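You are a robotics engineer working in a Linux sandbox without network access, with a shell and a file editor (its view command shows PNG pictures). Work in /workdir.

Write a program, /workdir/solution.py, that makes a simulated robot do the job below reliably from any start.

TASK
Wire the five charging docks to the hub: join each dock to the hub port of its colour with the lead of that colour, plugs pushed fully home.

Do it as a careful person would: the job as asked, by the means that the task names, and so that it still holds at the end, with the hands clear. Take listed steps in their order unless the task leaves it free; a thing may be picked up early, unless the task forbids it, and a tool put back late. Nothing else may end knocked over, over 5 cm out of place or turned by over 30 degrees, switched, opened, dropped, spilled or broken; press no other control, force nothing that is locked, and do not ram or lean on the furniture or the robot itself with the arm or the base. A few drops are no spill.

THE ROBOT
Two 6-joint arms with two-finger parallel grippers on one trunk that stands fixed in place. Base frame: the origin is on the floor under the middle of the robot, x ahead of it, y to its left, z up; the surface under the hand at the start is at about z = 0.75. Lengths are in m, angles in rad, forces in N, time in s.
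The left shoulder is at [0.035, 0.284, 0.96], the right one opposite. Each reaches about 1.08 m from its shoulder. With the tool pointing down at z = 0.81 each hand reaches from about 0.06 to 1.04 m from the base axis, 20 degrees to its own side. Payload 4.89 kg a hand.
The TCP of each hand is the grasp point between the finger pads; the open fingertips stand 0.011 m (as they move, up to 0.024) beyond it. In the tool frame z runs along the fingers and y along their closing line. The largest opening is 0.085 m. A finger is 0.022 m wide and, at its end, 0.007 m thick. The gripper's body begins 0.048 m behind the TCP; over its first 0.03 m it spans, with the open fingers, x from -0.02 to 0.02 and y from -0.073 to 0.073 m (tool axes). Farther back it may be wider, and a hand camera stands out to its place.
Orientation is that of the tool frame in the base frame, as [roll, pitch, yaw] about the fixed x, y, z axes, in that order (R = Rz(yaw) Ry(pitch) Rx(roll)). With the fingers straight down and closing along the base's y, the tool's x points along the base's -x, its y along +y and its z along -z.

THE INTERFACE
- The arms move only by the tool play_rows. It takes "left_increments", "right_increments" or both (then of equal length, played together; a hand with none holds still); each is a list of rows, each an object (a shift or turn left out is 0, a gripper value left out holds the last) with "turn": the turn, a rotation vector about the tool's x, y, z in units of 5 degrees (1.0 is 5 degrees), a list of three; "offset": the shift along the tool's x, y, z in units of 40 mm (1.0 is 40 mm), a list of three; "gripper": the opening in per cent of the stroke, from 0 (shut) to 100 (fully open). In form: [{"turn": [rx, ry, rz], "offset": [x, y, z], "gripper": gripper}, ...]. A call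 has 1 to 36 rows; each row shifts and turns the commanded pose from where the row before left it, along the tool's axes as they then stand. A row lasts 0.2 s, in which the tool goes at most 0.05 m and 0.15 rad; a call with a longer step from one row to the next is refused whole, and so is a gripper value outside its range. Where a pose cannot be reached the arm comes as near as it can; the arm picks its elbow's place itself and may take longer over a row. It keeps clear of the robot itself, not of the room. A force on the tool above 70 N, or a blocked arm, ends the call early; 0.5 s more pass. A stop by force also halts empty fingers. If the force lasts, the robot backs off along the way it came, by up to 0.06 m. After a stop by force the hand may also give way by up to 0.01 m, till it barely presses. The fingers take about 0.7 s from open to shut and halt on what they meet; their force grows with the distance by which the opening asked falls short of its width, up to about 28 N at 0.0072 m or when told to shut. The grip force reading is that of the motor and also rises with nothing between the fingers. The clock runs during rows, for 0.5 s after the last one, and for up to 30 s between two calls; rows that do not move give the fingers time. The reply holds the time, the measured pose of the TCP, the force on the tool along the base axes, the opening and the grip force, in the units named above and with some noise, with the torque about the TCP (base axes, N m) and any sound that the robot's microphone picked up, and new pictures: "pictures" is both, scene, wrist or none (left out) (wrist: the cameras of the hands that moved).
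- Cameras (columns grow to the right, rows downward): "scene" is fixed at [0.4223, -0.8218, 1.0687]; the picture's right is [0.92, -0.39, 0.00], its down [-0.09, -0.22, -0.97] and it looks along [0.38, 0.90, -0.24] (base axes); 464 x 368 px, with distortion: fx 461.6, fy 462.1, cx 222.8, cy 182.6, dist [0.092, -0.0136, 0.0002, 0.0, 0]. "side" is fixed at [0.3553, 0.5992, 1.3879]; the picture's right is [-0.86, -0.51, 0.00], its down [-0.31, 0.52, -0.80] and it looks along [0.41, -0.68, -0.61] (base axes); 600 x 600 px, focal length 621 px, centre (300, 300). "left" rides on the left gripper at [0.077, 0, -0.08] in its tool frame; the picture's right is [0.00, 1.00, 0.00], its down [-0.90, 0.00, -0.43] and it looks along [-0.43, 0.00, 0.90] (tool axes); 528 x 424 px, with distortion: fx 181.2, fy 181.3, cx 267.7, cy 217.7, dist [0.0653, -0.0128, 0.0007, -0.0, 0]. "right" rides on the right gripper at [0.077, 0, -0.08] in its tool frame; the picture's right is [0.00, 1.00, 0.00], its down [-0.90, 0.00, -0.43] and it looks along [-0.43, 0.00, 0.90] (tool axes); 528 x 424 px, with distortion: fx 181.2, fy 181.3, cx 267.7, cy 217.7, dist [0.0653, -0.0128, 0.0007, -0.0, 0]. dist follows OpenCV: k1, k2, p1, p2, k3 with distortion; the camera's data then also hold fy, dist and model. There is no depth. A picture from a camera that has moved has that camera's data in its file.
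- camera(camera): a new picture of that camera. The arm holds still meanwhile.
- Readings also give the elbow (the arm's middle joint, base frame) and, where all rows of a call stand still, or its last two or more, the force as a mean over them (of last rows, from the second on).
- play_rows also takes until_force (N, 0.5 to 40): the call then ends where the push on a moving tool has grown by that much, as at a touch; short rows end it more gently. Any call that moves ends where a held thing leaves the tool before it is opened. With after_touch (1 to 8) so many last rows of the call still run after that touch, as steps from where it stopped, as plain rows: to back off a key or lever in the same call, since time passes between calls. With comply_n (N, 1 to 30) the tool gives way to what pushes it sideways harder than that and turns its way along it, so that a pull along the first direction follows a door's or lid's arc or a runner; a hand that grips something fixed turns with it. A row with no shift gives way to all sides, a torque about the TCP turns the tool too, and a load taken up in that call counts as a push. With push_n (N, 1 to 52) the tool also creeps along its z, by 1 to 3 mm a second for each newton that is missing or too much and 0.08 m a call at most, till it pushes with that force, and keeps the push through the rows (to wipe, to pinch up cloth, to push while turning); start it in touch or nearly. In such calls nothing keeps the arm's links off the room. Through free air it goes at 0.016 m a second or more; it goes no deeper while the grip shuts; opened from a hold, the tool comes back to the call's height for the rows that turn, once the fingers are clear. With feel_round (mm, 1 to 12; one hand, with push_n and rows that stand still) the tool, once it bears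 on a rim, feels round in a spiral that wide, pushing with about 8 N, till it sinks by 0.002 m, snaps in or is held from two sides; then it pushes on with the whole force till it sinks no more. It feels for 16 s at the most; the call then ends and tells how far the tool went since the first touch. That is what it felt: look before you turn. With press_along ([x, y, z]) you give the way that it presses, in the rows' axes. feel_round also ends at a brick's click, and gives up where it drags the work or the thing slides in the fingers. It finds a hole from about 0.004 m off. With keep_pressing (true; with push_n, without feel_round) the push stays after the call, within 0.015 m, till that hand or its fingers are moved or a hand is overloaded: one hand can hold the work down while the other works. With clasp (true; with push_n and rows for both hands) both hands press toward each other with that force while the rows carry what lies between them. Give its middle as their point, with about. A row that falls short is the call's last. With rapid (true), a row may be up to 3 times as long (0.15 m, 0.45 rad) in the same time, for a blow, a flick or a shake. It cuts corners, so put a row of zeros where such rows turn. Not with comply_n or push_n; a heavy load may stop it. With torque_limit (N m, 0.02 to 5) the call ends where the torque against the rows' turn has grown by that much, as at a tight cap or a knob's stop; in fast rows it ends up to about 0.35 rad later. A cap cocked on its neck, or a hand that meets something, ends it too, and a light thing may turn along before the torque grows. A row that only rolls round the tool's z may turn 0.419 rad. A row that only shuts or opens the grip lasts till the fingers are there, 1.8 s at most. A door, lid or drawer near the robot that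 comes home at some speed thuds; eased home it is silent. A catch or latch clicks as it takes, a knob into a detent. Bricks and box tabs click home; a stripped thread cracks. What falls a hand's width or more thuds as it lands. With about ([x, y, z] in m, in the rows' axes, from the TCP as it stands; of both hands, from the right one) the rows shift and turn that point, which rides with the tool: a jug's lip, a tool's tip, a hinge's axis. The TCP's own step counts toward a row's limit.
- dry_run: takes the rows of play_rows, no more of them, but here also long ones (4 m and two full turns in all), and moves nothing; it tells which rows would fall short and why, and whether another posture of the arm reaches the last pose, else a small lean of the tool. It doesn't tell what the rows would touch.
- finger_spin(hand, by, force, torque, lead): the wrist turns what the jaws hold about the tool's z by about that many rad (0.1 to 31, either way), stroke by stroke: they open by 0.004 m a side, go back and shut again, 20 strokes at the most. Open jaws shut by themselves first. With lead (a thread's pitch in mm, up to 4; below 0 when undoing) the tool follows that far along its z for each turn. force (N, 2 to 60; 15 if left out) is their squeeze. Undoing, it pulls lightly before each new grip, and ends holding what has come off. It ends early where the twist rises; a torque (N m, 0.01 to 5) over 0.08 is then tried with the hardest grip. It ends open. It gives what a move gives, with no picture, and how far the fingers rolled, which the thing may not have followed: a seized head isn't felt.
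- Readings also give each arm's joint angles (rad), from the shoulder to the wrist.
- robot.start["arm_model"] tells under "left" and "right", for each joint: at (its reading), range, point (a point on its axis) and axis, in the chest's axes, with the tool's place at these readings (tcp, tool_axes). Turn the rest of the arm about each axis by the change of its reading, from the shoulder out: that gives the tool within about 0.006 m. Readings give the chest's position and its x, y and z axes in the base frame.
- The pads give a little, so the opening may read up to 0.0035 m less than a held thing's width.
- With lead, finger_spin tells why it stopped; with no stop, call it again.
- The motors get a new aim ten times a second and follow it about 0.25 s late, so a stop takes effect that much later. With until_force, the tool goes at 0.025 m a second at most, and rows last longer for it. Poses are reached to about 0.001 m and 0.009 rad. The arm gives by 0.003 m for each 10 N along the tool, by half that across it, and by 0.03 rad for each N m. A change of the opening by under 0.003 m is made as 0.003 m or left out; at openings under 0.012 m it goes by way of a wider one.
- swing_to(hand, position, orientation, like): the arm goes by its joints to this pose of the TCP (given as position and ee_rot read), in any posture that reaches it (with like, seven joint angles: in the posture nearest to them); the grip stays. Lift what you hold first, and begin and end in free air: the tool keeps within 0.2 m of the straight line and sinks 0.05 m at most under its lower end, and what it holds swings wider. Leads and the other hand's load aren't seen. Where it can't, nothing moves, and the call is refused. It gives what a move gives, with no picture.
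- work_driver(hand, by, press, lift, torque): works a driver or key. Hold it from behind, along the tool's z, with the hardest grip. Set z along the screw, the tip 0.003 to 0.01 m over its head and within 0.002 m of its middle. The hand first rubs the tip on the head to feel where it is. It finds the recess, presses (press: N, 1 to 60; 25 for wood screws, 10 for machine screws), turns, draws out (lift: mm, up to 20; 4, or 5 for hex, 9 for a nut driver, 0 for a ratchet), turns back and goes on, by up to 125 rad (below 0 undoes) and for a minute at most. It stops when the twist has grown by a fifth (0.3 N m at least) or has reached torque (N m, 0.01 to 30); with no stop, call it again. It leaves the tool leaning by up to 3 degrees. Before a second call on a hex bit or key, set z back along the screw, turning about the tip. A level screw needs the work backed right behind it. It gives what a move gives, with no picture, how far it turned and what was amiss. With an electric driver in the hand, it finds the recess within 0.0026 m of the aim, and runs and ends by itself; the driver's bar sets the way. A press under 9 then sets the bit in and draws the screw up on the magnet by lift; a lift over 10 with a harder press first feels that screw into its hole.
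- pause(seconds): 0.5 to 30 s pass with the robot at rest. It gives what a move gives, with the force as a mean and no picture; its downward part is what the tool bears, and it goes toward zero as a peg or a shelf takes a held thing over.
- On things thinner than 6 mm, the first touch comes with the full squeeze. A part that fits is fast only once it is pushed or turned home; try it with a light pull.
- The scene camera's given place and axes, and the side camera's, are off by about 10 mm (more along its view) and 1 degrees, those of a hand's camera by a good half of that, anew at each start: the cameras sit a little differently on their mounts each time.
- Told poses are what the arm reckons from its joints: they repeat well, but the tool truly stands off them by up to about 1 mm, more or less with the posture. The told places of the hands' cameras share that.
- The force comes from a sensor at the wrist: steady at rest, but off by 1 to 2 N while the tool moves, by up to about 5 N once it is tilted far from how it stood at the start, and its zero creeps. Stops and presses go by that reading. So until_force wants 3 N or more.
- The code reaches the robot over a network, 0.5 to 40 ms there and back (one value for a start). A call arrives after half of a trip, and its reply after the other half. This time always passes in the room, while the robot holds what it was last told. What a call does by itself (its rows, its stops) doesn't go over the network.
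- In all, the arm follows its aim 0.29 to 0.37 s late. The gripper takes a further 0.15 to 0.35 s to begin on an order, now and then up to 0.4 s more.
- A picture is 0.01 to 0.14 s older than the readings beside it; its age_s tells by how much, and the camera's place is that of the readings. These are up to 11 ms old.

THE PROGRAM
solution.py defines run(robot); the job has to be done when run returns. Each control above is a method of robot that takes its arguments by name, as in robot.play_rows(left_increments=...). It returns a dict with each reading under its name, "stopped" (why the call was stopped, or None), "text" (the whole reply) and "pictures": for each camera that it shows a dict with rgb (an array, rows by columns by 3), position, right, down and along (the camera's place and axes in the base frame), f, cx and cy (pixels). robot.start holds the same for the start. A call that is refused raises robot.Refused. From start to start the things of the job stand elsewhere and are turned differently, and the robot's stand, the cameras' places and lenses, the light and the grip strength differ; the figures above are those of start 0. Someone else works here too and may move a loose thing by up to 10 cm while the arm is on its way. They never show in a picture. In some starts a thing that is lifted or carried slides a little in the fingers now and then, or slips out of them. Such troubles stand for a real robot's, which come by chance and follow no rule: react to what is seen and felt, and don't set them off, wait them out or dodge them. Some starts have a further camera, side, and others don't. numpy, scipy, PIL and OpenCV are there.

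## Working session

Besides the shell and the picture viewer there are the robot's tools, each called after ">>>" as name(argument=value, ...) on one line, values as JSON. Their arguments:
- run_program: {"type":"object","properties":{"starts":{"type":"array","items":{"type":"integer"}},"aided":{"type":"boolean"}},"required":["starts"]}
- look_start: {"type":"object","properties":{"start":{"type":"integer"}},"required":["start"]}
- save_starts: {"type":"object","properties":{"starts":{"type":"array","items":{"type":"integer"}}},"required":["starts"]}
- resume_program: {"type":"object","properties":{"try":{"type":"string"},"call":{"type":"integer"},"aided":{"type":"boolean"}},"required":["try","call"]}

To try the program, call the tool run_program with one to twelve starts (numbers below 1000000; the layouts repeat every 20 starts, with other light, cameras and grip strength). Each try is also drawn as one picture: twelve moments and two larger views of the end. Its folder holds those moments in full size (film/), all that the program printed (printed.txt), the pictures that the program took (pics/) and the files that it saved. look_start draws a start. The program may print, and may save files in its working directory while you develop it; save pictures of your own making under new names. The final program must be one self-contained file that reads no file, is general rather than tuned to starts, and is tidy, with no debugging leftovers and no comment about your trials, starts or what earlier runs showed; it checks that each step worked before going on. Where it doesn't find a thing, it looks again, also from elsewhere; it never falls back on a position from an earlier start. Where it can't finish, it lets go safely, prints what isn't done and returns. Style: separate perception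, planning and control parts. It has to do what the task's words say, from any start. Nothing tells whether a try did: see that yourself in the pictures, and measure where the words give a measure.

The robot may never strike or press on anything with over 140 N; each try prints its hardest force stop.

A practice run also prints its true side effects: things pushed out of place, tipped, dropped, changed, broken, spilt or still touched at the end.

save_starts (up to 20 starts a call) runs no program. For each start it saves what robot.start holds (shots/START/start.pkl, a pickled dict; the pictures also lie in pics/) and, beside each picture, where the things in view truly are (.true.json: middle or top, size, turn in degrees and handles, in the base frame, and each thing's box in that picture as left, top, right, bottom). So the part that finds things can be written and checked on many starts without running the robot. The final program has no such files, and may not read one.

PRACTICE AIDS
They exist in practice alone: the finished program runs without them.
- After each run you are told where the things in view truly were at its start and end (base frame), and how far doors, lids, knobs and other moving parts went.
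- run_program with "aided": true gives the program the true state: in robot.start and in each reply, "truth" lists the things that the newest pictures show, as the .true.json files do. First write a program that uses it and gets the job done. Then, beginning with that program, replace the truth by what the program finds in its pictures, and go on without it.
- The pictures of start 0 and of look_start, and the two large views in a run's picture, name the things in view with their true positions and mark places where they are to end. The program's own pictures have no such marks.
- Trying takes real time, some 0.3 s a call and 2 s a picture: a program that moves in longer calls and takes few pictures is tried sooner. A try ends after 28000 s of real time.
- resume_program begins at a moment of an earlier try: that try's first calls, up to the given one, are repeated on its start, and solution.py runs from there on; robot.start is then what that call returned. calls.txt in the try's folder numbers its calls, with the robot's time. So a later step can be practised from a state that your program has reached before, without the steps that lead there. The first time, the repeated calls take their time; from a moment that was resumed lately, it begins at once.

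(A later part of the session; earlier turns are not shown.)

```bash
cd /workdir; cat src/d_control.py
```

```text
# ======================================================================================
# Control
# ======================================================================================

class Setback(Exception):
    """A step did not work; the bench has to be looked at again."""


class Arms:
    """Moves the hands to poses and keeps track of what they were last told."""

    MAX_ROWS, MAX_TURN = 36, 0.14

    def __init__(self, robot):
        self.robot, self.reply = robot, robot.start
        self.aim = {hand: self.pose(hand) for hand in HANDS}
        self.mount = {hand: np.zeros(6) for hand in HANDS}

    def pose(self, hand):
        return Pose(self.reply[hand + "_position"], turn(*self.reply[hand + "_ee_rot"][::-1]))

    def force(self, hand):
        return np.array(self.reply[hand + "_ft_force"])

    def opening(self, hand):
        return self.reply[hand + "_gripper_width"]

    def heard(self, *sounds):
        return any(sound in str(self.reply.get("heard", "")) for sound in sounds)

    def view(self, hand):
        pictures = self.reply.get("pictures") or {}
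        if hand not in pictures:
            pictures = self.robot.camera(camera=hand)["pictures"]
        return View(pictures[hand], self.mount[hand])

    def _rows(self, hand, target, count, opening):
        """Rows along the straight way to a target, each taking up what rounding left of the last."""
        rows = []
        for left in range(count, 0, -1):
            rest = self.aim[hand].inverse() @ target
            offset = np.round(rest.p / left / 0.04, 3)
            spin = np.round(np.degrees(Rotation.from_matrix(rest.R).as_rotvec()) / left / 5, 3)
            self.aim[hand] = self.aim[hand] @ Pose(
                offset * 0.04, Rotation.from_rotvec(np.radians(spin * 5)).as_matrix())
            rows.append({"offset": offset.tolist(), "turn": spin.tolist()})
        if opening is not None:
            rows[0]["gripper"] = float(np.clip(100 * opening / STROKE, 0, 100))
        return rows

    def move(self, targets, step=0.04, opening=None, guard=None, look=False):
        """Moves one or both hands in a straight line; False if the robot stopped on the way."""
        count = 1
        for hand, target in targets.items():
            rest = self.aim[hand].inverse() @ target
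            count = max(count, int(np.ceil(np.linalg.norm(rest.p) / step)),
                        int(np.ceil(Rotation.from_matrix(rest.R).magnitude() / self.MAX_TURN)))
        rows = {hand: self._rows(hand, target, count, opening) + [{}] * look for hand, target in targets.items()}
        for first in range(0, count + look, self.MAX_ROWS):
            call = {hand + "_increments": rows[hand][first:first + self.MAX_ROWS] for hand in rows}
            if guard is not None and first < count:
                call["until_force"] = guard
            last = first + self.MAX_ROWS >= count + look
            self.reply = self.robot.play_rows(**call, pictures="wrist" if look and last else "none")
            if self.reply["stopped"]:
                self.aim.update({hand: self.pose(hand) for hand in targets})
                return False
        return True

    def place(self, hand, target, tolerance=0.002, **options):
        """A move through free air that is corrected until the readings show the hand there."""
        for _ in range(3):
            if not self.move({hand: target}, **options):
                return False
            error = np.linalg.norm(self.pose(hand).p - target.p)
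            if error < tolerance:
                break
            self.aim[hand] = Pose(self.pose(hand).p, self.aim[hand].R)
        return error < 0.002

    def grip(self, hand, opening, look=False):
        rows = [{"gripper": float(np.clip(100 * opening / STROKE, 0, 100))}, {}]
        self.reply = self.robot.play_rows(**{hand + "_increments": rows}, pictures="wrist" if look else "none")

    def relax(self, hand):
        """Takes the load off a hand that presses on something."""
        self.move({hand: self.pose(hand)}, step=0.004)


class Wiring:
    """The whole job, step by step."""

    MAX_ROUNDS = 45
    SEARCH = ((0, 0), (0, 0), (0, 1), (0, -1), (1, 0), (-1, 0), (0, 2), (0, -2))

    def __init__(self, robot):
        self.arms = Arms(robot)
        self.reach = {hand: Reach(robot.start, hand) for hand in HANDS}
        self.row = None
        self.ports = {}                     # by hand, as that hand's own camera measured them
        self.table = {}
        self.seated = set()
        self.setbacks = {(colour, kind): 0 for colour in COLOURS for kind in KINDS}

    # ---- looking ---------------------------------------------------------------------

    def park(self, hand):
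        foot = self.reach[hand].shoulder
        self.arms.move({hand: Pose([foot[0] + 0.56, foot[1], ROUGH_TABLE_HEIGHT + 0.18], FINGERS_DOWN)})

    def free_the_way(self, hand):
        self.park(HANDS[1 - HANDS.index(hand)])

    def look_from(self, poses):
        self.arms.move({hand: self.reach[hand].nearest(pose) for hand, pose in poses.items()},
                       opening=STROKE, look=True)
        return [self.arms.view(hand) for hand in poses]

    def find_rough_row(self):
        """Looks ahead from farther and farther out until the row of ports shows."""
        views = []
        for ahead in (0.72, 0.80, 0.62):
            for shift in (-0.1, 0.1):
                views += self.look_from({hand: Pose([ahead, 0.24 * SIDE[hand] + shift, ROUGH_TABLE_HEIGHT + 0.15],
                                                    turn(pitch=-0.5) @ FINGERS_DOWN) for hand in HANDS})
            found = find_row(views)
            if found is not None:
                return found
        raise Setback("the row of ports was not found")

    def find_ports(self):
        """Calibrates both hand cameras on the ports and notes where all ten are."""
        row, points = self.find_rough_row()
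        sightings, measured = {hand: [] for hand in HANDS}, {}
        for extra in (0.0, 0.07, 0.14):
            for hand in HANDS:
                self.free_the_way(hand)
                middle = row.local([row.p[0], 0, 0])[1]
                end = SIDE[hand] * (np.max(SIDE[hand] * row.local(points)[:, 1]) + extra)
                for pose in calibration_poses(row.slid(x=-extra / 7), middle, end):
                    sightings[hand] += find_slots(self.look_from({hand: pose})[0])
                result = calibrate(sightings[hand], row)
                if result is not None and len(result[1]) >= 3:
                    self.arms.mount[hand], measured[hand] = result
            if len(measured) == 2 and len({**measured["left"], **measured["right"]}) == len(self.setbacks):
                break
        else:
            raise Setback("not all ports were found")
        row = row_frame(list({**measured["left"], **measured["right"]}.values()))
        self.row = row.slid(y=row.local([0, 0, 0])[1])
        for hand, other in (HANDS, HANDS[::-1]):
            self.ports[hand] = {key: Pose(point, self.row.R)
                                for key, point in {**measured[other], **measured[hand]}.items()}
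            self.table[hand] = row_frame(list(measured[hand].values())).p[2]

    def survey(self, variant):
        return Bench([view for poses in survey_poses(self.row, variant) for view in self.look_from(poses)], self.row)

    # ---- picking up ------------------------------------------------------------------

    def locate(self, hand, plug, guess, between_fingers):
        """The plug's pose on the table from the newest picture of this hand."""
        lying = plug.pose.apply([-GRIP_BACK, 0, 0])[2] < self.table[hand] + 0.012
        pose, _, misfit = fit_plug(
            [self.arms.view(hand)], plug.colour, guess, BODY_WIDTH[plug.kind],
            (0.01, 0.01, 0.003, 0.03, 0.06, 0.3, 1e-5), View.in_frame if between_fingers else View.unhidden,
            table=self.table[hand] if lying else None)
        if misfit > GOOD_FIT + 0.04:
            raise Setback("the plug is not where it was seen")
        return pose

    def pick(self, plug, grasp):
        """Grips a plug and returns its pose in the tool's frame."""
        arms, hand, width = self.arms, grasp.hand, BODY_WIDTH[plug.kind]

        def tool(pose, entry=0.0):
            return tool_at(on_table(pose, self.table[hand]).slid(x=entry), grasp.tilt)

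        self.free_the_way(hand)
        arms.place(hand, tool(plug.pose).raised(CARRY_HEIGHT), opening=grasp.opening, look=True)
        pose = self.locate(hand, plug, plug.pose, False)
        if np.linalg.norm(pose.p - plug.pose.p) > 0.006:
            raise Setback("the plug has been moved")
        arms.place(hand, tool(pose, grasp.entry).raised(0.05), tolerance=0.001)
        arms.move({hand: tool(pose, grasp.entry).raised(0.012)}, step=0.005, guard=6)
        arms.move({hand: tool(pose, grasp.entry)}, step=0.0015, guard=4, look=not grasp.entry)
        short = arms.pose(hand).p[2] - tool(pose).p[2]
        if short > 0.005:
            raise Setback("something is in the fingers' way")
        lift = short + 0.0004 if arms.reply["stopped"] else 0.0
        if grasp.entry:
            arms.grip(hand, width + 0.008)
            if not arms.move({hand: tool(pose).raised(lift)}, step=0.004, guard=6, look=True):
                raise Setback("the fingers met something on the way to the plug")
        for _ in range(2):
            pose = self.locate(hand, plug, pose, True)
            off = arms.pose(hand).inverse() @ tool(pose).raised(lift)
            if np.linalg.norm(off.p[:2]) < 0.0015 and abs(off.yaw) < 0.12:
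                break
            arms.move({hand: tool(pose).raised(lift)}, step=0.003, guard=6, look=True)
        arms.grip(hand, 0.0, look=True)
        if abs(arms.opening(hand) - width) > 0.0013:
            raise Setback("the fingers did not close on the plug alone")
        gripped = arms.pose(hand) @ tool_at(Pose([0, 0, 0]), grasp.tilt).inverse()
        return arms.pose(hand).inverse() @ self.locate(hand, plug, gripped, True)

    def carry(self, hand, target, look=False):
        if not self.arms.move({hand: target}, step=0.012, guard=6, look=look):
            raise Setback("the plug slipped out" if self.arms.opening(hand) < 0.01 else "the lead is caught")

    def check_hold(self, hand, plug, held):
        """The plug's pose in the fingers as the newest picture shows it, given the one before."""
        if abs(self.arms.opening(hand) - BODY_WIDTH[plug.kind]) > 0.0013:
            raise Setback("the plug slipped out")
        tool, views = self.arms.pose(hand), [self.arms.view(hand)]
        pose, _, misfit = fit_plug(views, plug.colour, tool @ held, BODY_WIDTH[plug.kind],
                                   (0.003, 0.001, 0.0005, 0.01, 0.05, 0.01, 1e-5), View.in_frame)
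        return tool.inverse() @ pose

    # ---- putting down and plugging in ------------------------------------------------

    def lay_down(self, hand, plug, tilt, spot):
        target = tool_at(on_table(spot, self.table[hand]), tilt)
        self.carry(hand, target.raised(CARRY_HEIGHT - BODY_HEIGHT / 2))
        self.arms.move({hand: target.raised(0.012)}, step=0.005, guard=6)
        self.arms.move({hand: target.raised(0.0005)}, step=0.002, guard=4)
        self.let_go(hand, plug.kind)

    def let_go(self, hand, kind):
        """Opens the fingers a little and lifts them clear."""
        self.arms.grip(hand, BODY_WIDTH[kind] + 0.007)
        tool = self.arms.aim[hand]
        self.arms.move({hand: tool.shifted(-0.02 * tool.R[:, 2])}, step=0.01)
        self.arms.move({hand: self.arms.aim[hand].raised(self.table[hand] + 0.11 - self.arms.aim[hand].p[2])})

    def push(self, hand, port, held, tip, limit):
        """Pushes a held plug toward its port; returns whether it snapped in and how far it stands out."""
        arms, ahead = self.arms, port.R[:, 0]
        idle, start = arms.force(hand), arms.aim[hand]

        def gap():
            return -port.local(arms.pose(hand).apply(held.p))[0]

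        travel, snapped = max(gap() - tip, 0.0) + 0.002, False
        while True:
            before = gap()
            travel += 0.0015
            moved = arms.move({hand: start.shifted(ahead * travel)}, step=0.002)
            force = (idle - arms.force(hand)) @ ahead
            snapped = snapped or arms.heard("snap", "click")
            stalled = before - gap() < 0.0004
            if snapped and stalled and force > 16:
                break
            at_mouth = gap() > tip - 0.0025
            if not moved or gap() < -0.003 or force > (limit if at_mouth else 46):
                break
        return snapped, gap()

    def plug_in(self, hand, plug, tilt, held):
        """Brings a held plug to its port and pushes it home, trying again beside a miss."""
        arms, port, tip = self.arms, self.ports[hand][plug.key], TIP_LENGTH[plug.kind]
        nominal = tool_at(Pose([0, 0, 0]), tilt)
        stage = tool_at(port.slid(x=-STAGE_BACK, z=CARRY_HEIGHT - SLOT_HEIGHT), tilt)
        self.carry(hand, stage, look=True)
        held = self.check_hold(hand, plug, held)
        for attempt, offset in enumerate(self.SEARCH):
            pitch = (nominal @ held).pitch
            axes = port.R @ turn(pitch=-pitch if abs(pitch) > 0.04 else 0.0) @ nominal.R
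            point = port.apply([-0.005, *(0.0017 * np.array(offset))])
            ready = Pose(point - axes @ held.apply([tip, 0, 0]), axes)
            if attempt == 0:
                self.carry(hand, ready.raised(CARRY_HEIGHT - SLOT_HEIGHT))
            if not arms.place(hand, ready, tolerance=0.0006, step=0.005, guard=6):
                raise Setback("the way to the port is not free")
            snapped, gap = self.push(hand, port, held, tip, 20 + 2 * attempt)
            if snapped or gap < tip - 0.003:
                arms.relax(hand)
                self.let_go(hand, plug.kind)
                return
            arms.move({hand: ready}, step=0.004)
            camera = arms.pose(hand).local(arms.view(hand).pose.p)
            sight = held.apply([tip, 0, 0]) - camera
            error = np.clip(tip - 0.0007 - gap, -0.004, 0.004)
            held = held.shifted(-sight * error / (arms.pose(hand).R @ sight @ port.R[:, 0]))
        raise Setback("the plug does not go into its port")

    def seat_gap(self, hand, key):
        """Looks at a port from close by: how far its plug stands out, or None if it has none."""
        port = self.ports[hand][key]
        views = [self.look_from({hand: tool_in_row(port, -0.035, 0.0, 0.062, tilt=0.3)})[0]]
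        return fit_seated_plug(views, key, port)

    def do(self, job):
        plug, grasp, arms = job.plug, job.grasp, self.arms
        hand = grasp.hand
        held = self.pick(plug, grasp)
        if grasp.back_out:
            self.carry(hand, arms.aim[hand].raised(0.002).shifted(-0.025 * level(plug.pose).R[:, 0]))
        rise = self.table[hand] + CARRY_HEIGHT - arms.aim[hand].apply(held.p)[2]
        self.carry(hand, arms.aim[hand].raised(rise))
        if job.spot is not None:
            self.lay_down(hand, plug, grasp.tilt, job.spot)
            return
        self.plug_in(hand, plug, grasp.tilt, held)
        if self.seat_gap(hand, plug.key) is None:
            raise Setback("the plug did not stay in its port")
        self.seated.add(plug.key)

    def recover(self, hand, kind):
        """Lowers whatever the hand holds to the table, lets go and lifts the hand clear."""
        arms = self.arms
        arms.relax(hand)
        if arms.reply[hand + "_grip_force"] > 5 and arms.opening(hand) > 0.003:
            tool = arms.aim[hand]
            tool = tool.shifted(self.row.R[:, 0] * min(0.0, -0.07 - self.row.local(tool.p)[0]))
            arms.move({hand: tool}, step=0.005, guard=6)
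            tool = arms.aim[hand]
            arms.move({hand: tool.raised(self.table[hand] + FINGER_REACH + 0.003 - tool.p[2])}, step=0.003, guard=4)
        self.let_go(hand, kind)

    # ---- the whole job ---------------------------------------------------------------

    def work(self):
        self.find_ports()
        blind = 0
        for _ in range(self.MAX_ROUNDS):
            if len(self.seated) == len(self.setbacks):
                return
            bench = self.survey(blind)
            plugs = []
            for colour in COLOURS:
                kinds = [kind for kind in KINDS if (colour, kind) not in self.seated]
                if kinds:
                    plugs += [plug for plug in bench.find_plugs(colour, kinds) if plug.kind in kinds]
            job = Planner(bench, plugs, self.ports["right"], self.reach).choose(self.setbacks)
            if job is None:
                blind += 1
                if blind > 3:
                    return
                continue
            blind = 0
            try:
                self.do(job)
            except Setback as setback:
                print(f"{job.plug.kind} {job.plug.colour} plug: {setback}")
                self.setbacks[job.plug.key] += 1
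                self.recover(job.grasp.hand, job.plug.kind)


def run(robot):
    wiring = Wiring(robot)
    try:
        wiring.work()
    except Setback as setback:
        print(setback)
    for hand in HANDS:
        wiring.park(hand)
    missing = [f"{kind} {colour}" for colour, kind in wiring.setbacks if (colour, kind) not in wiring.seated]
    print("Not done, plugs not home: " + ", ".join(missing) if missing else "Done: all ten plugs are home.")
```

```bash
cd /workdir; sed -n 268,305p src/b_perception.py; cat tr.py; cat rl.py; cat surv.py; cat solution.py | tail -40; ls start0/pics runs/006_start0 v
```

```text
    doubt tells how far the given values may be off: x, y, z of the body's middle, roll, pitch,
    yaw (all in the plug's axes) and the width.  With table, the body rests at that height.
    """
    doubt = np.array(doubt, float)
    unit = np.minimum(doubt, [1e-3, 1e-3, 1e-3, 0.05, 0.05, 0.05, 1e-3])
    middle = pose.slid(x=-BODY_LENGTH / 2)

    def decode(x):
        change = x * unit
        moved = middle @ Pose(change[:3], Rotation.from_rotvec(change[3:6]).as_matrix())
        return moved.slid(x=BODY_LENGTH / 2), width + change[6]

    def differences(x, patches, softness):
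        trial, trial_width = decode(x)
        return np.concatenate([
            np.clip(0.5 - outside_plug(view, trial, trial_width, scale, pixels) / softness, 0, 1) - cover
            for view, scale, pixels, cover in patches])

    def residuals(x, patches, softness):
        priors = list(0.6 * x * unit / doubt)
        if table is not None:
            lowest = body_corners(*decode(x))[:, 2].min() - BODY_ROUNDING
            priors.append((lowest - table + 0.0002) / 0.0003)
        return np.concatenate([differences(x, patches, softness), priors])

    x = np.zeros(7)
    for margin in rounds:
        patches = [pixels_on_plug(view, colour, *decode(x), margin, usable) for view in views]
        patches = [patch for patch in patches if len(patch[2]) > 60]
        if not patches:
            return pose, width, np.inf
        softness = max(1.6, margin * 0.55)
        x = least_squares(residuals, x, args=(patches, softness), max_nfev=12, xtol=1e-2, ftol=1e-3).x
    return *decode(x), float(np.sqrt(np.mean(differences(x, patches, softness) ** 2)))


def body_ends(view, colour, pose, width):
import time, pickle, sys
from surv import *
def drawb(b,title="",H=280,S=600):
    im=np.full((H,640,3),40,np.uint8); P=lambda p:(int(300-p[1]*S),int((0.91-p[0])*S))
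    for c,L in b.leads.items():
        for p in L.points: cv2.circle(im,P(p),max(1,int((p[2]-0.748)*70+1)),BGR[c],-1 if p[2]>0.749 else 1)
        for k,p in L.plugs.items():
            if p is not None and not p.in_port:
                q=p.pose.apply(np.array([[0,1,0],[0,-1,0],[-1,-1,0],[-1,1,0]])*[BODY_LENGTH,BODY_WIDTH[k]/2,0])
                cv2.polylines(im,[np.array([P(x) for x in q])],True,(255,255,255) if p.misfit<1 else (255,0,255),1)
    for x in b.crossings: cv2.circle(im,P(x.point),6,BGR[x.upper],1)
    cv2.putText(im,title,(2,H-5),0,0.45,(255,255,255)); return im
def bench7(s):
    run=f"007_start{s}"; c=load(run); st=pickle.load(open(f"runs/{run}/state.pkl","rb")); row=Pose(*st["row"])
    return views_at(c,len(c)-1,st["mount"],5),row,{k:Pose(p,row.R) for k,p in st["ports"]["right"].items()},c
def truth(c,n):
    T={}
    for x in c[:n+1]:
        for t in x[2].get("truth",[]) or []: T[t["name"]]=t
    return T
def report(b,T):
    out=[]
    for col in COLOURS:
        L=b.leads.get(col)
        if L is None: out.append(col+" NONE"); continue
        o=f"{col[0]}{len(L.points)*5}"
        for k,p in L.plugs.items():
            t=T.get(f"{k} {col} plug")
            if p is None: o+=" --"
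            elif p.in_port: o+=" P"
            elif t: o+=" %.0f/%.2f"%(1e3*np.linalg.norm(p.pose.apply([-0.0135,0,0])-t["centre"]),p.misfit)
        out.append(o)
    return " | ".join(out)
if __name__=="__main__":
    ims=[]
    for s in (1,2,4,5,9,11,14,16):
        V,row,ports,c=bench7(s); t=time.time()
        b=Bench(V,row,ports)
        print(s,report(b,truth(c,99)),round(time.time()-t,1)); ims.append(drawb(b,str(s)))
    cv2.imwrite("v/a.png",mont(ims,2))
import pickle, cv2, numpy as np, sys
from mont import mont
def load(run):
    out=[]
    with open(f"runs/{run}/calls.pkl","rb") as f:
        while True:
            try: out.append(pickle.load(f))
            except EOFError: break
    return out
def pic(call, cam):
    p=call[2]["pictures"][cam]; return {**p,"rgb":cv2.imdecode(p["rgb"],1)}
def show(calls, nums, name, cols=3, scale=1.0, cams=("left","right","scene","side"), crop=None):
    ims=[]
    for n in nums:
        for cam in calls[n][2]["pictures"]:
            if cam in cams:
                im=pic(calls[n],cam)["rgb"][...,::-1].copy()
                if crop: im=im[crop[0]:crop[1],crop[2]:crop[3]].copy()
                cv2.putText(im,f"{n} {cam}",(4,14),0,0.45,(255,255,255),1); ims.append(im)
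    cv2.imwrite(f"v/{name}.png",mont(ims,cols,scale))
if __name__=="__main__":
    c=load(sys.argv[1]); show(c,[int(x) for x in sys.argv[3].split(",")],sys.argv[2],int(sys.argv[4]) if len(sys.argv)>4 else 3, float(sys.argv[5]) if len(sys.argv)>5 else 1.0)
import re, numpy as np, cv2
from rl import *
import core
from core import *
BGR={"red":(40,40,230),"orange":(20,140,255),"yellow":(30,220,230),"green":(60,190,50),"blue":(230,110,40)}
def mounts(run):
    L=[l for l in open(f"runs/{run}/log.txt") if "calib" in l and "array" in l][-2:]
    return {h:np.array([float(x) for x in re.search(r"array\(\[(.*?)\]",l).group(1).split(",")])/1e3 for h,l in zip(HANDS,L)}
def survey_calls(run):
    ns=sorted({int(l[1:].split()[0]) for l in open(f"runs/{run}/log.txt") if "   see" in l or "MISSING" in l})
    return ns
def views_at(c,n,m,k=3):
    return [View(pic(c[i],h),m[h],True) for i in range(n-k+1,n+1) for h in c[i][2]["pictures"]]
def draw(b):
    im=np.full(b.shape+(3,),40,np.uint8)
    for col,l in b.cords.items(): im[l]=BGR[col]
    return im[::-1,::-1][:, 80:-80].copy()
if __name__=="__main__":
    ims=[]
    for run,ns in (("006_start0",(33,90,147,212,270,300,329)),("006_start1",(33,86,146,211,237,266,293))):
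        c=load(run); m=mounts(run)
        for n in ns:
            b=Bench(views_at(c,n,m),Pose([0.8995,-0.04,0.75])); im=draw(b); cv2.putText(im,f"{run} {n}",(2,160),0,0.4,(255,255,255)); ims.append(im)
    ims=[ims[i+7*j] for i in range(7) for j in range(2)]
    cv2.imwrite("v/a.png",mont(ims,2,1.4))
        d = dict(rep); d["pictures"] = {k: {**v, "rgb": cv2.imencode(".png", v["rgb"], [16, 1])[1]} for k, v in (rep.get("pictures") or {}).items()}
        pickle.dump((name, kw, d), s.f); s.f.flush()
    def __getattr__(s, name):
        def call(**kw):
            rep = getattr(s.r, name)(**kw); _N[0] += 1; _clock[0] = rep.get("clock", _clock[0]); s._save(name, kw, rep)
            if rep.get("stopped"): dbg("STOP", rep["stopped"][:110], [rep.get(h + "_ft_force") for h in HANDS])
            if rep.get("heard"): dbg("HEARD", rep["heard"])
            return rep
        return call
def _wrap(cls, name, after=None, before=None):
    f = getattr(cls, name) if cls else globals()[name]
    @functools.wraps(f)
    def g(*a, **k):
        if before: before(*a, **k)
        r = f(*a, **k)
        if after: after(r, *a, **k)
        return r
    setattr(cls, name, g) if cls else globals().__setitem__(name, g)
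_fit = [0]
_wrap(None, "fit_plug", lambda r, *a, **k: _fit.__setitem__(0, r[2]))
_wrap(None, "calibrate", lambda r, S, row: dbg("calib", len(S), None if r is None else (r[0] * 1e3, len(r[1]), np.mean(list(r[1].values()), 0)[[0, 2]] * 1e3)))
_wrap(Bench, "find_plugs", lambda r, b, c, kinds: [dbg("   see", p.kind, p.colour, _pp(p.pose), "w%.1f f%.2f" % (p.width * 1e3, p.misfit), _tr(p.key)) for p in r] + [dbg("MISSING", c, kinds, len(r), [_tr((c, k)) for k in kinds]) for _ in range(len(r) < len(kinds))])
_wrap(Wiring, "do", before=lambda s, j: dbg("JOB", j.plug.kind, j.plug.colour, _pp(j.plug.pose), j.grasp.hand, "tilt%.0f entry%.0f open%.0f back%d cost%.1f" % (np.degrees(j.grasp.tilt), j.grasp.entry * 1e3, j.grasp.opening * 1e3, j.grasp.back_out, j.grasp.cost), "->", _pp(j.spot) if j.spot is not None else "port"))
_wrap(Wiring, "locate", lambda r, s, h, p, *a: dbg("  locate", _pp(r), "f%.2f" % _fit[0], _tr(p.key), "w%.1f" % (1e3 * s.arms.opening(h))))
_wrap(Wiring, "check_hold", lambda r, s, h, p, held, *a: dbg("  hold", _pp(s.arms.pose(h) @ r), "was", _pp(s.arms.pose(h) @ held), "f%.2f" % _fit[0], _tr(p.key)))
_F = []
_wrap(Arms, "move", lambda r, s, t, **k: _F.append((s.pose(list(t)[0]).p[0] * 1e3, s.force(list(t)[0]), s.heard("snap"))))
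_wrap(Wiring, "push", lambda r, s, h, *a: dbg("  push", r[0], "gap%.1f" % (r[1] * 1e3), " ".join("%.1f:%.0f%s" % (x, -f[0], "*" * n) for x, f, n in _F), "lat", _F[-1][1][1:]), lambda *a: _F.clear())
_wrap(None, "fit_seated_plug", lambda r, v, key, port: dbg("  seat", key, None if r is None else round(r * 1e3, 1), "f%.2f" % _fit[0], _tr(key)))
_run = run
def run(robot):
    t = time.time()
    try: _run(_Spy(robot))
    except Exception: dbg(traceback.format_exc()); raise
    dbg("real", round(time.time() - t), "cpu", round(time.process_time()))

def _run(robot):
    w = Wiring(robot); w.find_ports()
    for poses in survey_poses(w.row, 0): w.look_from(poses)
    pickle.dump(dict(mount=w.arms.mount, row=(w.row.p, w.row.R), table=w.table, ports={h: {k: p.p for k, p in v.items()} for h, v in w.ports.items()}), open("state.pkl", "wb"))
runs/006_start0:
calls.pkl
calls.txt
film
film.png
log.txt
pics
printed.txt
solution.py

start0/pics:
000_left.json
000_left.png
000_right.json
000_right.png
000_scene.json
000_scene.png
000_side.json
000_side.png

v:
a.png
b.png
side0.png
side_a.png
side_b.png
side_c.png
```

View /workdir/start0/pics/000_side.png

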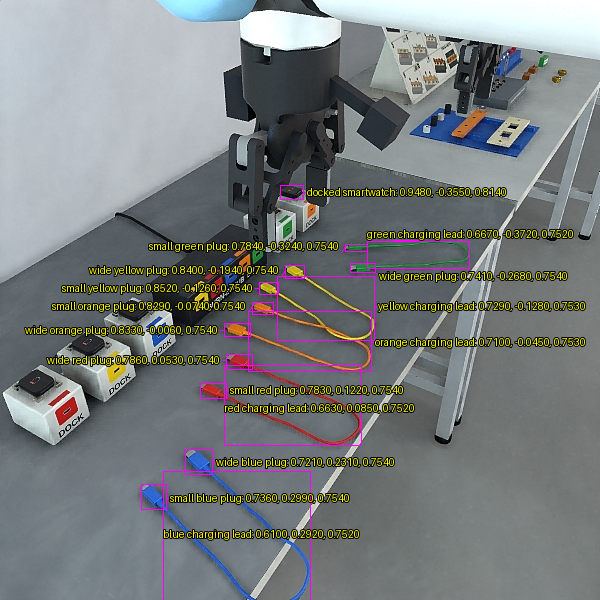

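```bash
cd /workdir; cat src/a_head.py src/b_perception.py src/c_planning.py > core.py; sed -n 244,268p src/b_perception.py; python3 tr.py; cat runs/006_start0/log.txt | head -60
```

```text
    for a, b, (first, last) in ((points[8], points[9], SLEEVE_RADII),
                                (points[9], points[10], (CORD_RADIUS, CORD_RADIUS))):
        share = np.clip((pixels - a) @ (b - a) / ((b - a) @ (b - a) + 1e-9), 0, 1)
        off_axis = np.linalg.norm(pixels - a - share[:, None] * (b - a), axis=1)
        distance = np.minimum(distance, off_axis - (first + (last - first) * share) * scale)
    return distance


def pixels_on_plug(view, colour, pose, width, margin, usable):
    """The pixels on and around a plug that tell about its outline, with their cover."""
    middle = pose.apply([-0.018, 0, 0])
    scale = view.scale(middle)
    span = np.arange(-int(0.032 * scale) - margin, int(0.032 * scale) + margin + 1)
    pixels = grid(span, span) + np.rint(view.project(middle))
    pixels = pixels[outside_plug(view, pose, width, scale, pixels) < margin]
    cord = view.project(pose.apply([-SLEEVE_END - 0.015, 0, 0]))
    others = ndimage.binary_dilation((view.labels > 0) & ~view.mask(colour))
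    keep = (usable(view, pixels) & ~view.sample(others, pixels)
            & (np.linalg.norm(pixels - cord, axis=1) > 0.008 * scale + margin / 2))
    return view, scale, pixels[keep], view.sample(view.cover(colour), pixels[keep])


def fit_plug(views, colour, pose, width, doubt, usable=View.unhidden, table=None, rounds=(6, 3)):
    """Fits the plug's model to pictures and returns its pose, width and misfit.

1 r485 1/0.09 1/0.10 | o485 1/0.09 1/0.09 | y480 2/0.08 1/0.08 | g495 2/0.09 1/0.10 | b480 2/0.11 1/0.11 3.3
2 r485 1/0.10 1/0.10 | o480 1/0.09 1/0.10 | y480 1/0.10 1/0.10 | g480 1/0.11 2/0.11 | b480 1/0.09 1/0.10 3.1
4 r480 1/0.11 1/0.11 | o480 2/0.10 1/0.11 | y480 1/0.10 1/0.10 | g485 1/0.11 1/0.12 | b475 1/0.10 1/0.12 3.3
5 r485 2/0.09 1/0.07 | o480 2/0.11 1/0.11 | y480 2/0.09 1/0.09 | g485 1/0.09 1/0.11 | b480 2/0.08 1/0.09 3.0
9 r480 2/0.11 1/0.12 | o480 2/0.12 2/0.12 | y480 2/0.11 1/0.10 | g485 1/0.10 1/0.11 | b480 2/0.10 1/0.11 3.0
11 r485 2/0.12 1/0.12 | o480 2/0.11 1/0.10 | y480 1/0.10 1/0.10 | g485 1/0.12 1/0.10 | b480 1/0.09 1/0.10 3.1
14 r485 2/0.11 1/0.12 | o475 1/0.11 1/0.11 | y480 1/0.10 1/0.10 | g495 1/0.10 0/0.11 | b480 1/0.11 1/0.12 3.2
16 r480 2/0.10 2/0.09 | o480 3/0.09 2/0.09 | y485 2/0.08 2/0.10 | g480 2/0.10 2/0.09 | b480 2/0.08 2/0.10 3.1
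[16 36] calib 46 (array([-1.8,  2.8,  8.7,  4.1, -2.2, -9. ]), 8, array([899.5, 787.8]))
[30 66] calib 57 (array([-6.2, -5.4,  3. , -6.4, -5.1,  4.4]), 9, array([899.6, 786.9]))
[33 73]    see wide red (798.7 51.8 752.9 | y0.8 p-0.2 r-1.0) w17.2 f0.10 T(799 53 754 | y1 t90 h8)
[33 73]    see small red (797.2 121.9 752.8 | y1.2 p0.0 r-0.8) w13.7 f0.12 T(797 122 754 | y1 t90 h8)
[33 73]    see wide orange (846.2 -6.2 753.1 | y3.8 p-0.1 r-0.0) w16.9 f0.10 T(846 -5 754 | y4 t90 h8)
[33 73]    see small orange (843.1 -74.6 753.1 | y0.4 p0.0 r-2.9) w13.5 f0.10 T(843 -74 754 | y0 t90 h9)
[33 73]    see wide yellow (852.6 -198.5 752.9 | y-15.6 p0.1 r-1.8) w17.0 f0.09 T(853 -197 754 | y-15 t90 h8)
[33 73]    see small yellow (866.1 -129.5 752.9 | y-10.4 p0.1 r0.1) w13.5 f0.09 T(866 -128 754 | y-10 t90 h8)
[33 73]    see wide green (750.0 -261.3 753.9 | y38.7 p-1.2 r1.0) w16.4 f0.09 T(751 -260 754 | y39 t90 h8)
[33 73]    see small green (793.7 -315.8 753.9 | y38.9 p-0.8 r-4.0) w12.6 f0.07 T(795 -315 754 | y39 t90 h8)
[33 73]    see wide blue (733.7 227.5 753.8 | y-13.2 p-0.5 r-0.3) w16.9 f0.09 T(734 228 754 | y-13 t90 h8)
[33 73]    see small blue (749.4 295.6 754.0 | y-13.2 p-0.5 r5.1) w13.1 f0.09 T(750 296 754 | y-13 t90 h8)
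[33 73] JOB wide green (750.0 -261.3 753.9 | y38.7 p-1.2 r1.0) right tilt0 entry0 open26 back0 cost0.0 -> port
[35 81]   locate (750.1 -261.0 752.8 | y39.0 p0.8 r0.8) f0.07 T(751 -260 754 | y39 t90 h8) w25.2
[38 87]   locate (750.1 -260.7 752.7 | y39.0 p1.8 r0.3) f0.07 T(751 -260 754 | y39 t90 h8) w25.2
[39 88]   locate (750.1 -260.0 752.5 | y39.7 p-0.0 r-0.2) f0.13 T(750 -260 754 | y39 t90 h9) w16.4
[41 98]   hold (825.0 -164.4 811.0 | y0.7 p0.2 r-0.4) was (823.6 -164.4 812.0 | y0.5 p0.4 r-0.3) f0.11 T(824 -164 814 | y0 t90 h9)
[53 112] HEARD snap
[55 114]   push True gap-1.6 877.0:2 877.1:6 878.5:8 879.9:9 880.2:11 881.2:14 883.0:12 884.9:11* 885.5:16 885.5:20 lat [ 1.1 -0.3]
[60 121]   seat ('green', 'wide') -1.5 f0.07 T(900 -165 789 | y0 t87 h10)
[63 128]    see wide red (798.8 51.6 753.1 | y0.6 p-0.4 r-1.1) w17.1 f0.10 T(799 53 754 | y1 t90 h8)
[63 128]    see small red (797.3 121.7 752.9 | y1.1 p0.1 r-0.6) w13.7 f0.12 T(797 122 754 | y1 t90 h8)
[63 128]    see wide orange (846.1 -6.2 753.2 | y3.8 p-0.2 r-0.0) w17.0 f0.10 T(846 -5 754 | y4 t90 h8)
[63 128]    see small orange (843.0 -74.7 753.3 | y0.3 p-0.2 r-2.8) w13.4 f0.10 T(843 -74 754 | y0 t90 h9)
[63 128]    see wide yellow (852.4 -198.5 753.2 | y-15.6 p0.2 r-0.7) w16.9 f0.09 T(853 -197 754 | y-15 t90 h8)
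[63 128]    see small yellow (865.8 -129.6 753.3 | y-10.6 p0.2 r0.4) w13.5 f0.11 T(866 -128 754 | y-10 t90 h8)
[63 128]    see small green (802.8 -325.9 753.4 | y-17.0 p0.1 r-3.9) w13.1 f0.08 T(803 -325 754 | y-17 t90 h8)
[63 128]    see wide blue (733.7 227.5 753.8 | y-13.2 p-0.4 r0.4) w17.0 f0.09 T(734 228 754 | y-13 t90 h8)
[63 128]    see small blue (749.3 295.7 753.8 | y-13.4 p-0.5 r5.1) w13.2 f0.09 T(750 296 754 | y-13 t90 h8)
[63 128] JOB small green (802.8 -325.9 753.4 | y-17.0 p0.1 r-3.9) right tilt0 entry0 open22 back0 cost0.0 -> port
[65 136]   locate (803.3 -325.6 753.0 | y-16.5 p2.8 r-3.9) f0.07 T(803 -325 754 | y-17 t90 h8) w21.6
[68 142] STOP stopped in row 10 (right hand): the force on the tool changed by as much as was asked; the commanded pose now  [[0.7, 0.3, 0.1], [-0.5, 0.0, 1.3]]
[68 142]   locate (803.0 -325.5 752.7 | y-16.5 p2.0 r-1.0) f0.08 T(803 -325 754 | y-17 t90 h8) w21.6
[69 144]   locate (803.1 -325.6 752.5 | y-15.9 p0.3 r-0.0) f0.18 T(803 -325 754 | y-17 t90 h9) w12.8
[71 150]   hold (825.5 -264.6 811.5 | y0.8 p-0.3 r0.2) was (824.0 -264.7 812.4 | y0.4 p0.3 r0.2) f0.15 T(824 -265 814 | y0 t90 h9)
[80 162] HEARD snap
[82 164]   push True gap-2.2 878.3:4 879.0:2 879.5:9 880.7:11 881.4:13 883.2:13 885.1:11* 885.2:16 885.2:22 lat [-0.4  2.7]
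[87 170]   seat ('green', 'small') -1.5 f0.08 T(900 -265 789 | y0 t88 h9)
[90 177]    see wide red (798.7 51.8 753.1 | y0.8 p-0.3 r-1.4) w17.1 f0.08 T(799 53 754 | y1 t90 h8)
[90 177]    see small red (797.2 121.9 753.1 | y1.0 p-0.0 r0.6) w13.6 f0.10 T(797 122 754 | y1 t90 h8)
[90 177]    see wide orange (846.2 -6.2 753.1 | y3.8 p0.1 r0.2) w17.0 f0.09 T(846 -5 754 | y4 t90 h8)
[90 177]    see small orange (843.0 -74.6 753.3 | y0.3 p-0.1 r-3.4) w13.4 f0.09 T(843 -74 754 | y0 t90 h9)
[90 177]    see wide yellow (852.3 -198.8 753.5 | y-16.1 p-0.8 r-6.2) w17.6 f0.09 T(852 -198 754 | y-16 t90 h8)
[90 177]    see small yellow (865.9 -129.4 753.2 | y-10.4 p-0.1 r2.1) w13.5 f0.10 T(866 -128 754 | y-10 t90 h8)
[90 177]    see wide blue (733.6 227.4 753.4 | y-13.2 p-0.5 r-0.9) w17.1 f0.09 T(734 228 754 | y-13 t90 h8)
[90 177]    see small blue (749.2 295.6 753.5 | y-13.3 p-0.1 r3.9) w13.2 f0.09 T(750 296 754 | y-13 t90 h8)
[90 177] JOB small red (797.2 121.9 753.1 | y1.0 p-0.0 r0.6) left tilt0 entry0 open22 back0 cost0.0 -> port
[93 187]   locate (796.8 122.4 754.4 | y1.3 p-1.5 r0.8) f0.10 T(797 122 754 | y1 t90 h8) w21.6
[96 193]   locate (797.0 122.2 753.9 | y1.1 p1.5 r1.7) f0.10 T(797 122 754 | y1 t90 h8) w21.6
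[97 195]   locate (797.4 122.7 753.9 | y1.1 p-0.3 r-0.9) f0.13 T(797 123 754 | y1 t90 h9) w12.8
[99 205]   hold (825.8 275.3 812.3 | y0.2 p0.3 r-1.1) was (825.5 275.1 812.7 | y0.2 p-0.3 r-1.0) f0.13 T(825 276 813 | y0 t90 h8)
[108 217] HEARD snap
[111 220]   push True gap-0.8 879.5:5 880.0:7 880.6:9 882.2:10 883.7:11* 884.3:12 885.2:15 885.2:18 lat [1.4 1.5]
[116 226]   seat ('red', 'small') -0.7 f0.10 T(900 275 788 | y0 t89 h9)
[119 233]    see wide red (799.4 48.8 753.1 | y-32.5 p-0.7 r-4.1) w17.2 f0.11 T(800 49 754 | y-32 t90 h8)
[119 233]    see wide orange (846.1 -6.2 753.0 | y3.7 p0.1 r0.0) w17.0 f0.09 T(846 -5 754 | y4 t90 h8)
[119 233]    see small orange (843.0 -74.6 753.1 | y0.2 p-0.1 r-2.7) w13.4 f0.10 T(843 -74 754 | y0 t90 h9)
[119 233]    see wide yellow (852.3 -198.7 753.6 | y-16.1 p-0.5 r-4.5) w17.5 f0.09 T(852 -198 754 | y-16 t90 h8)
[119 233]    see small yellow (865.9 -129.4 753.4 | y-10.4 p-0.2 r2.4) w13.5 f0.11 T(866 -128 754 | y-10 t90 h8)
[119 233]    see wide blue (733.7 227.6 753.7 | y-13.0 p-0.3 r-0.4) w17.0 f0.09 T(734 228 754 | y-13 t90 h8)
```

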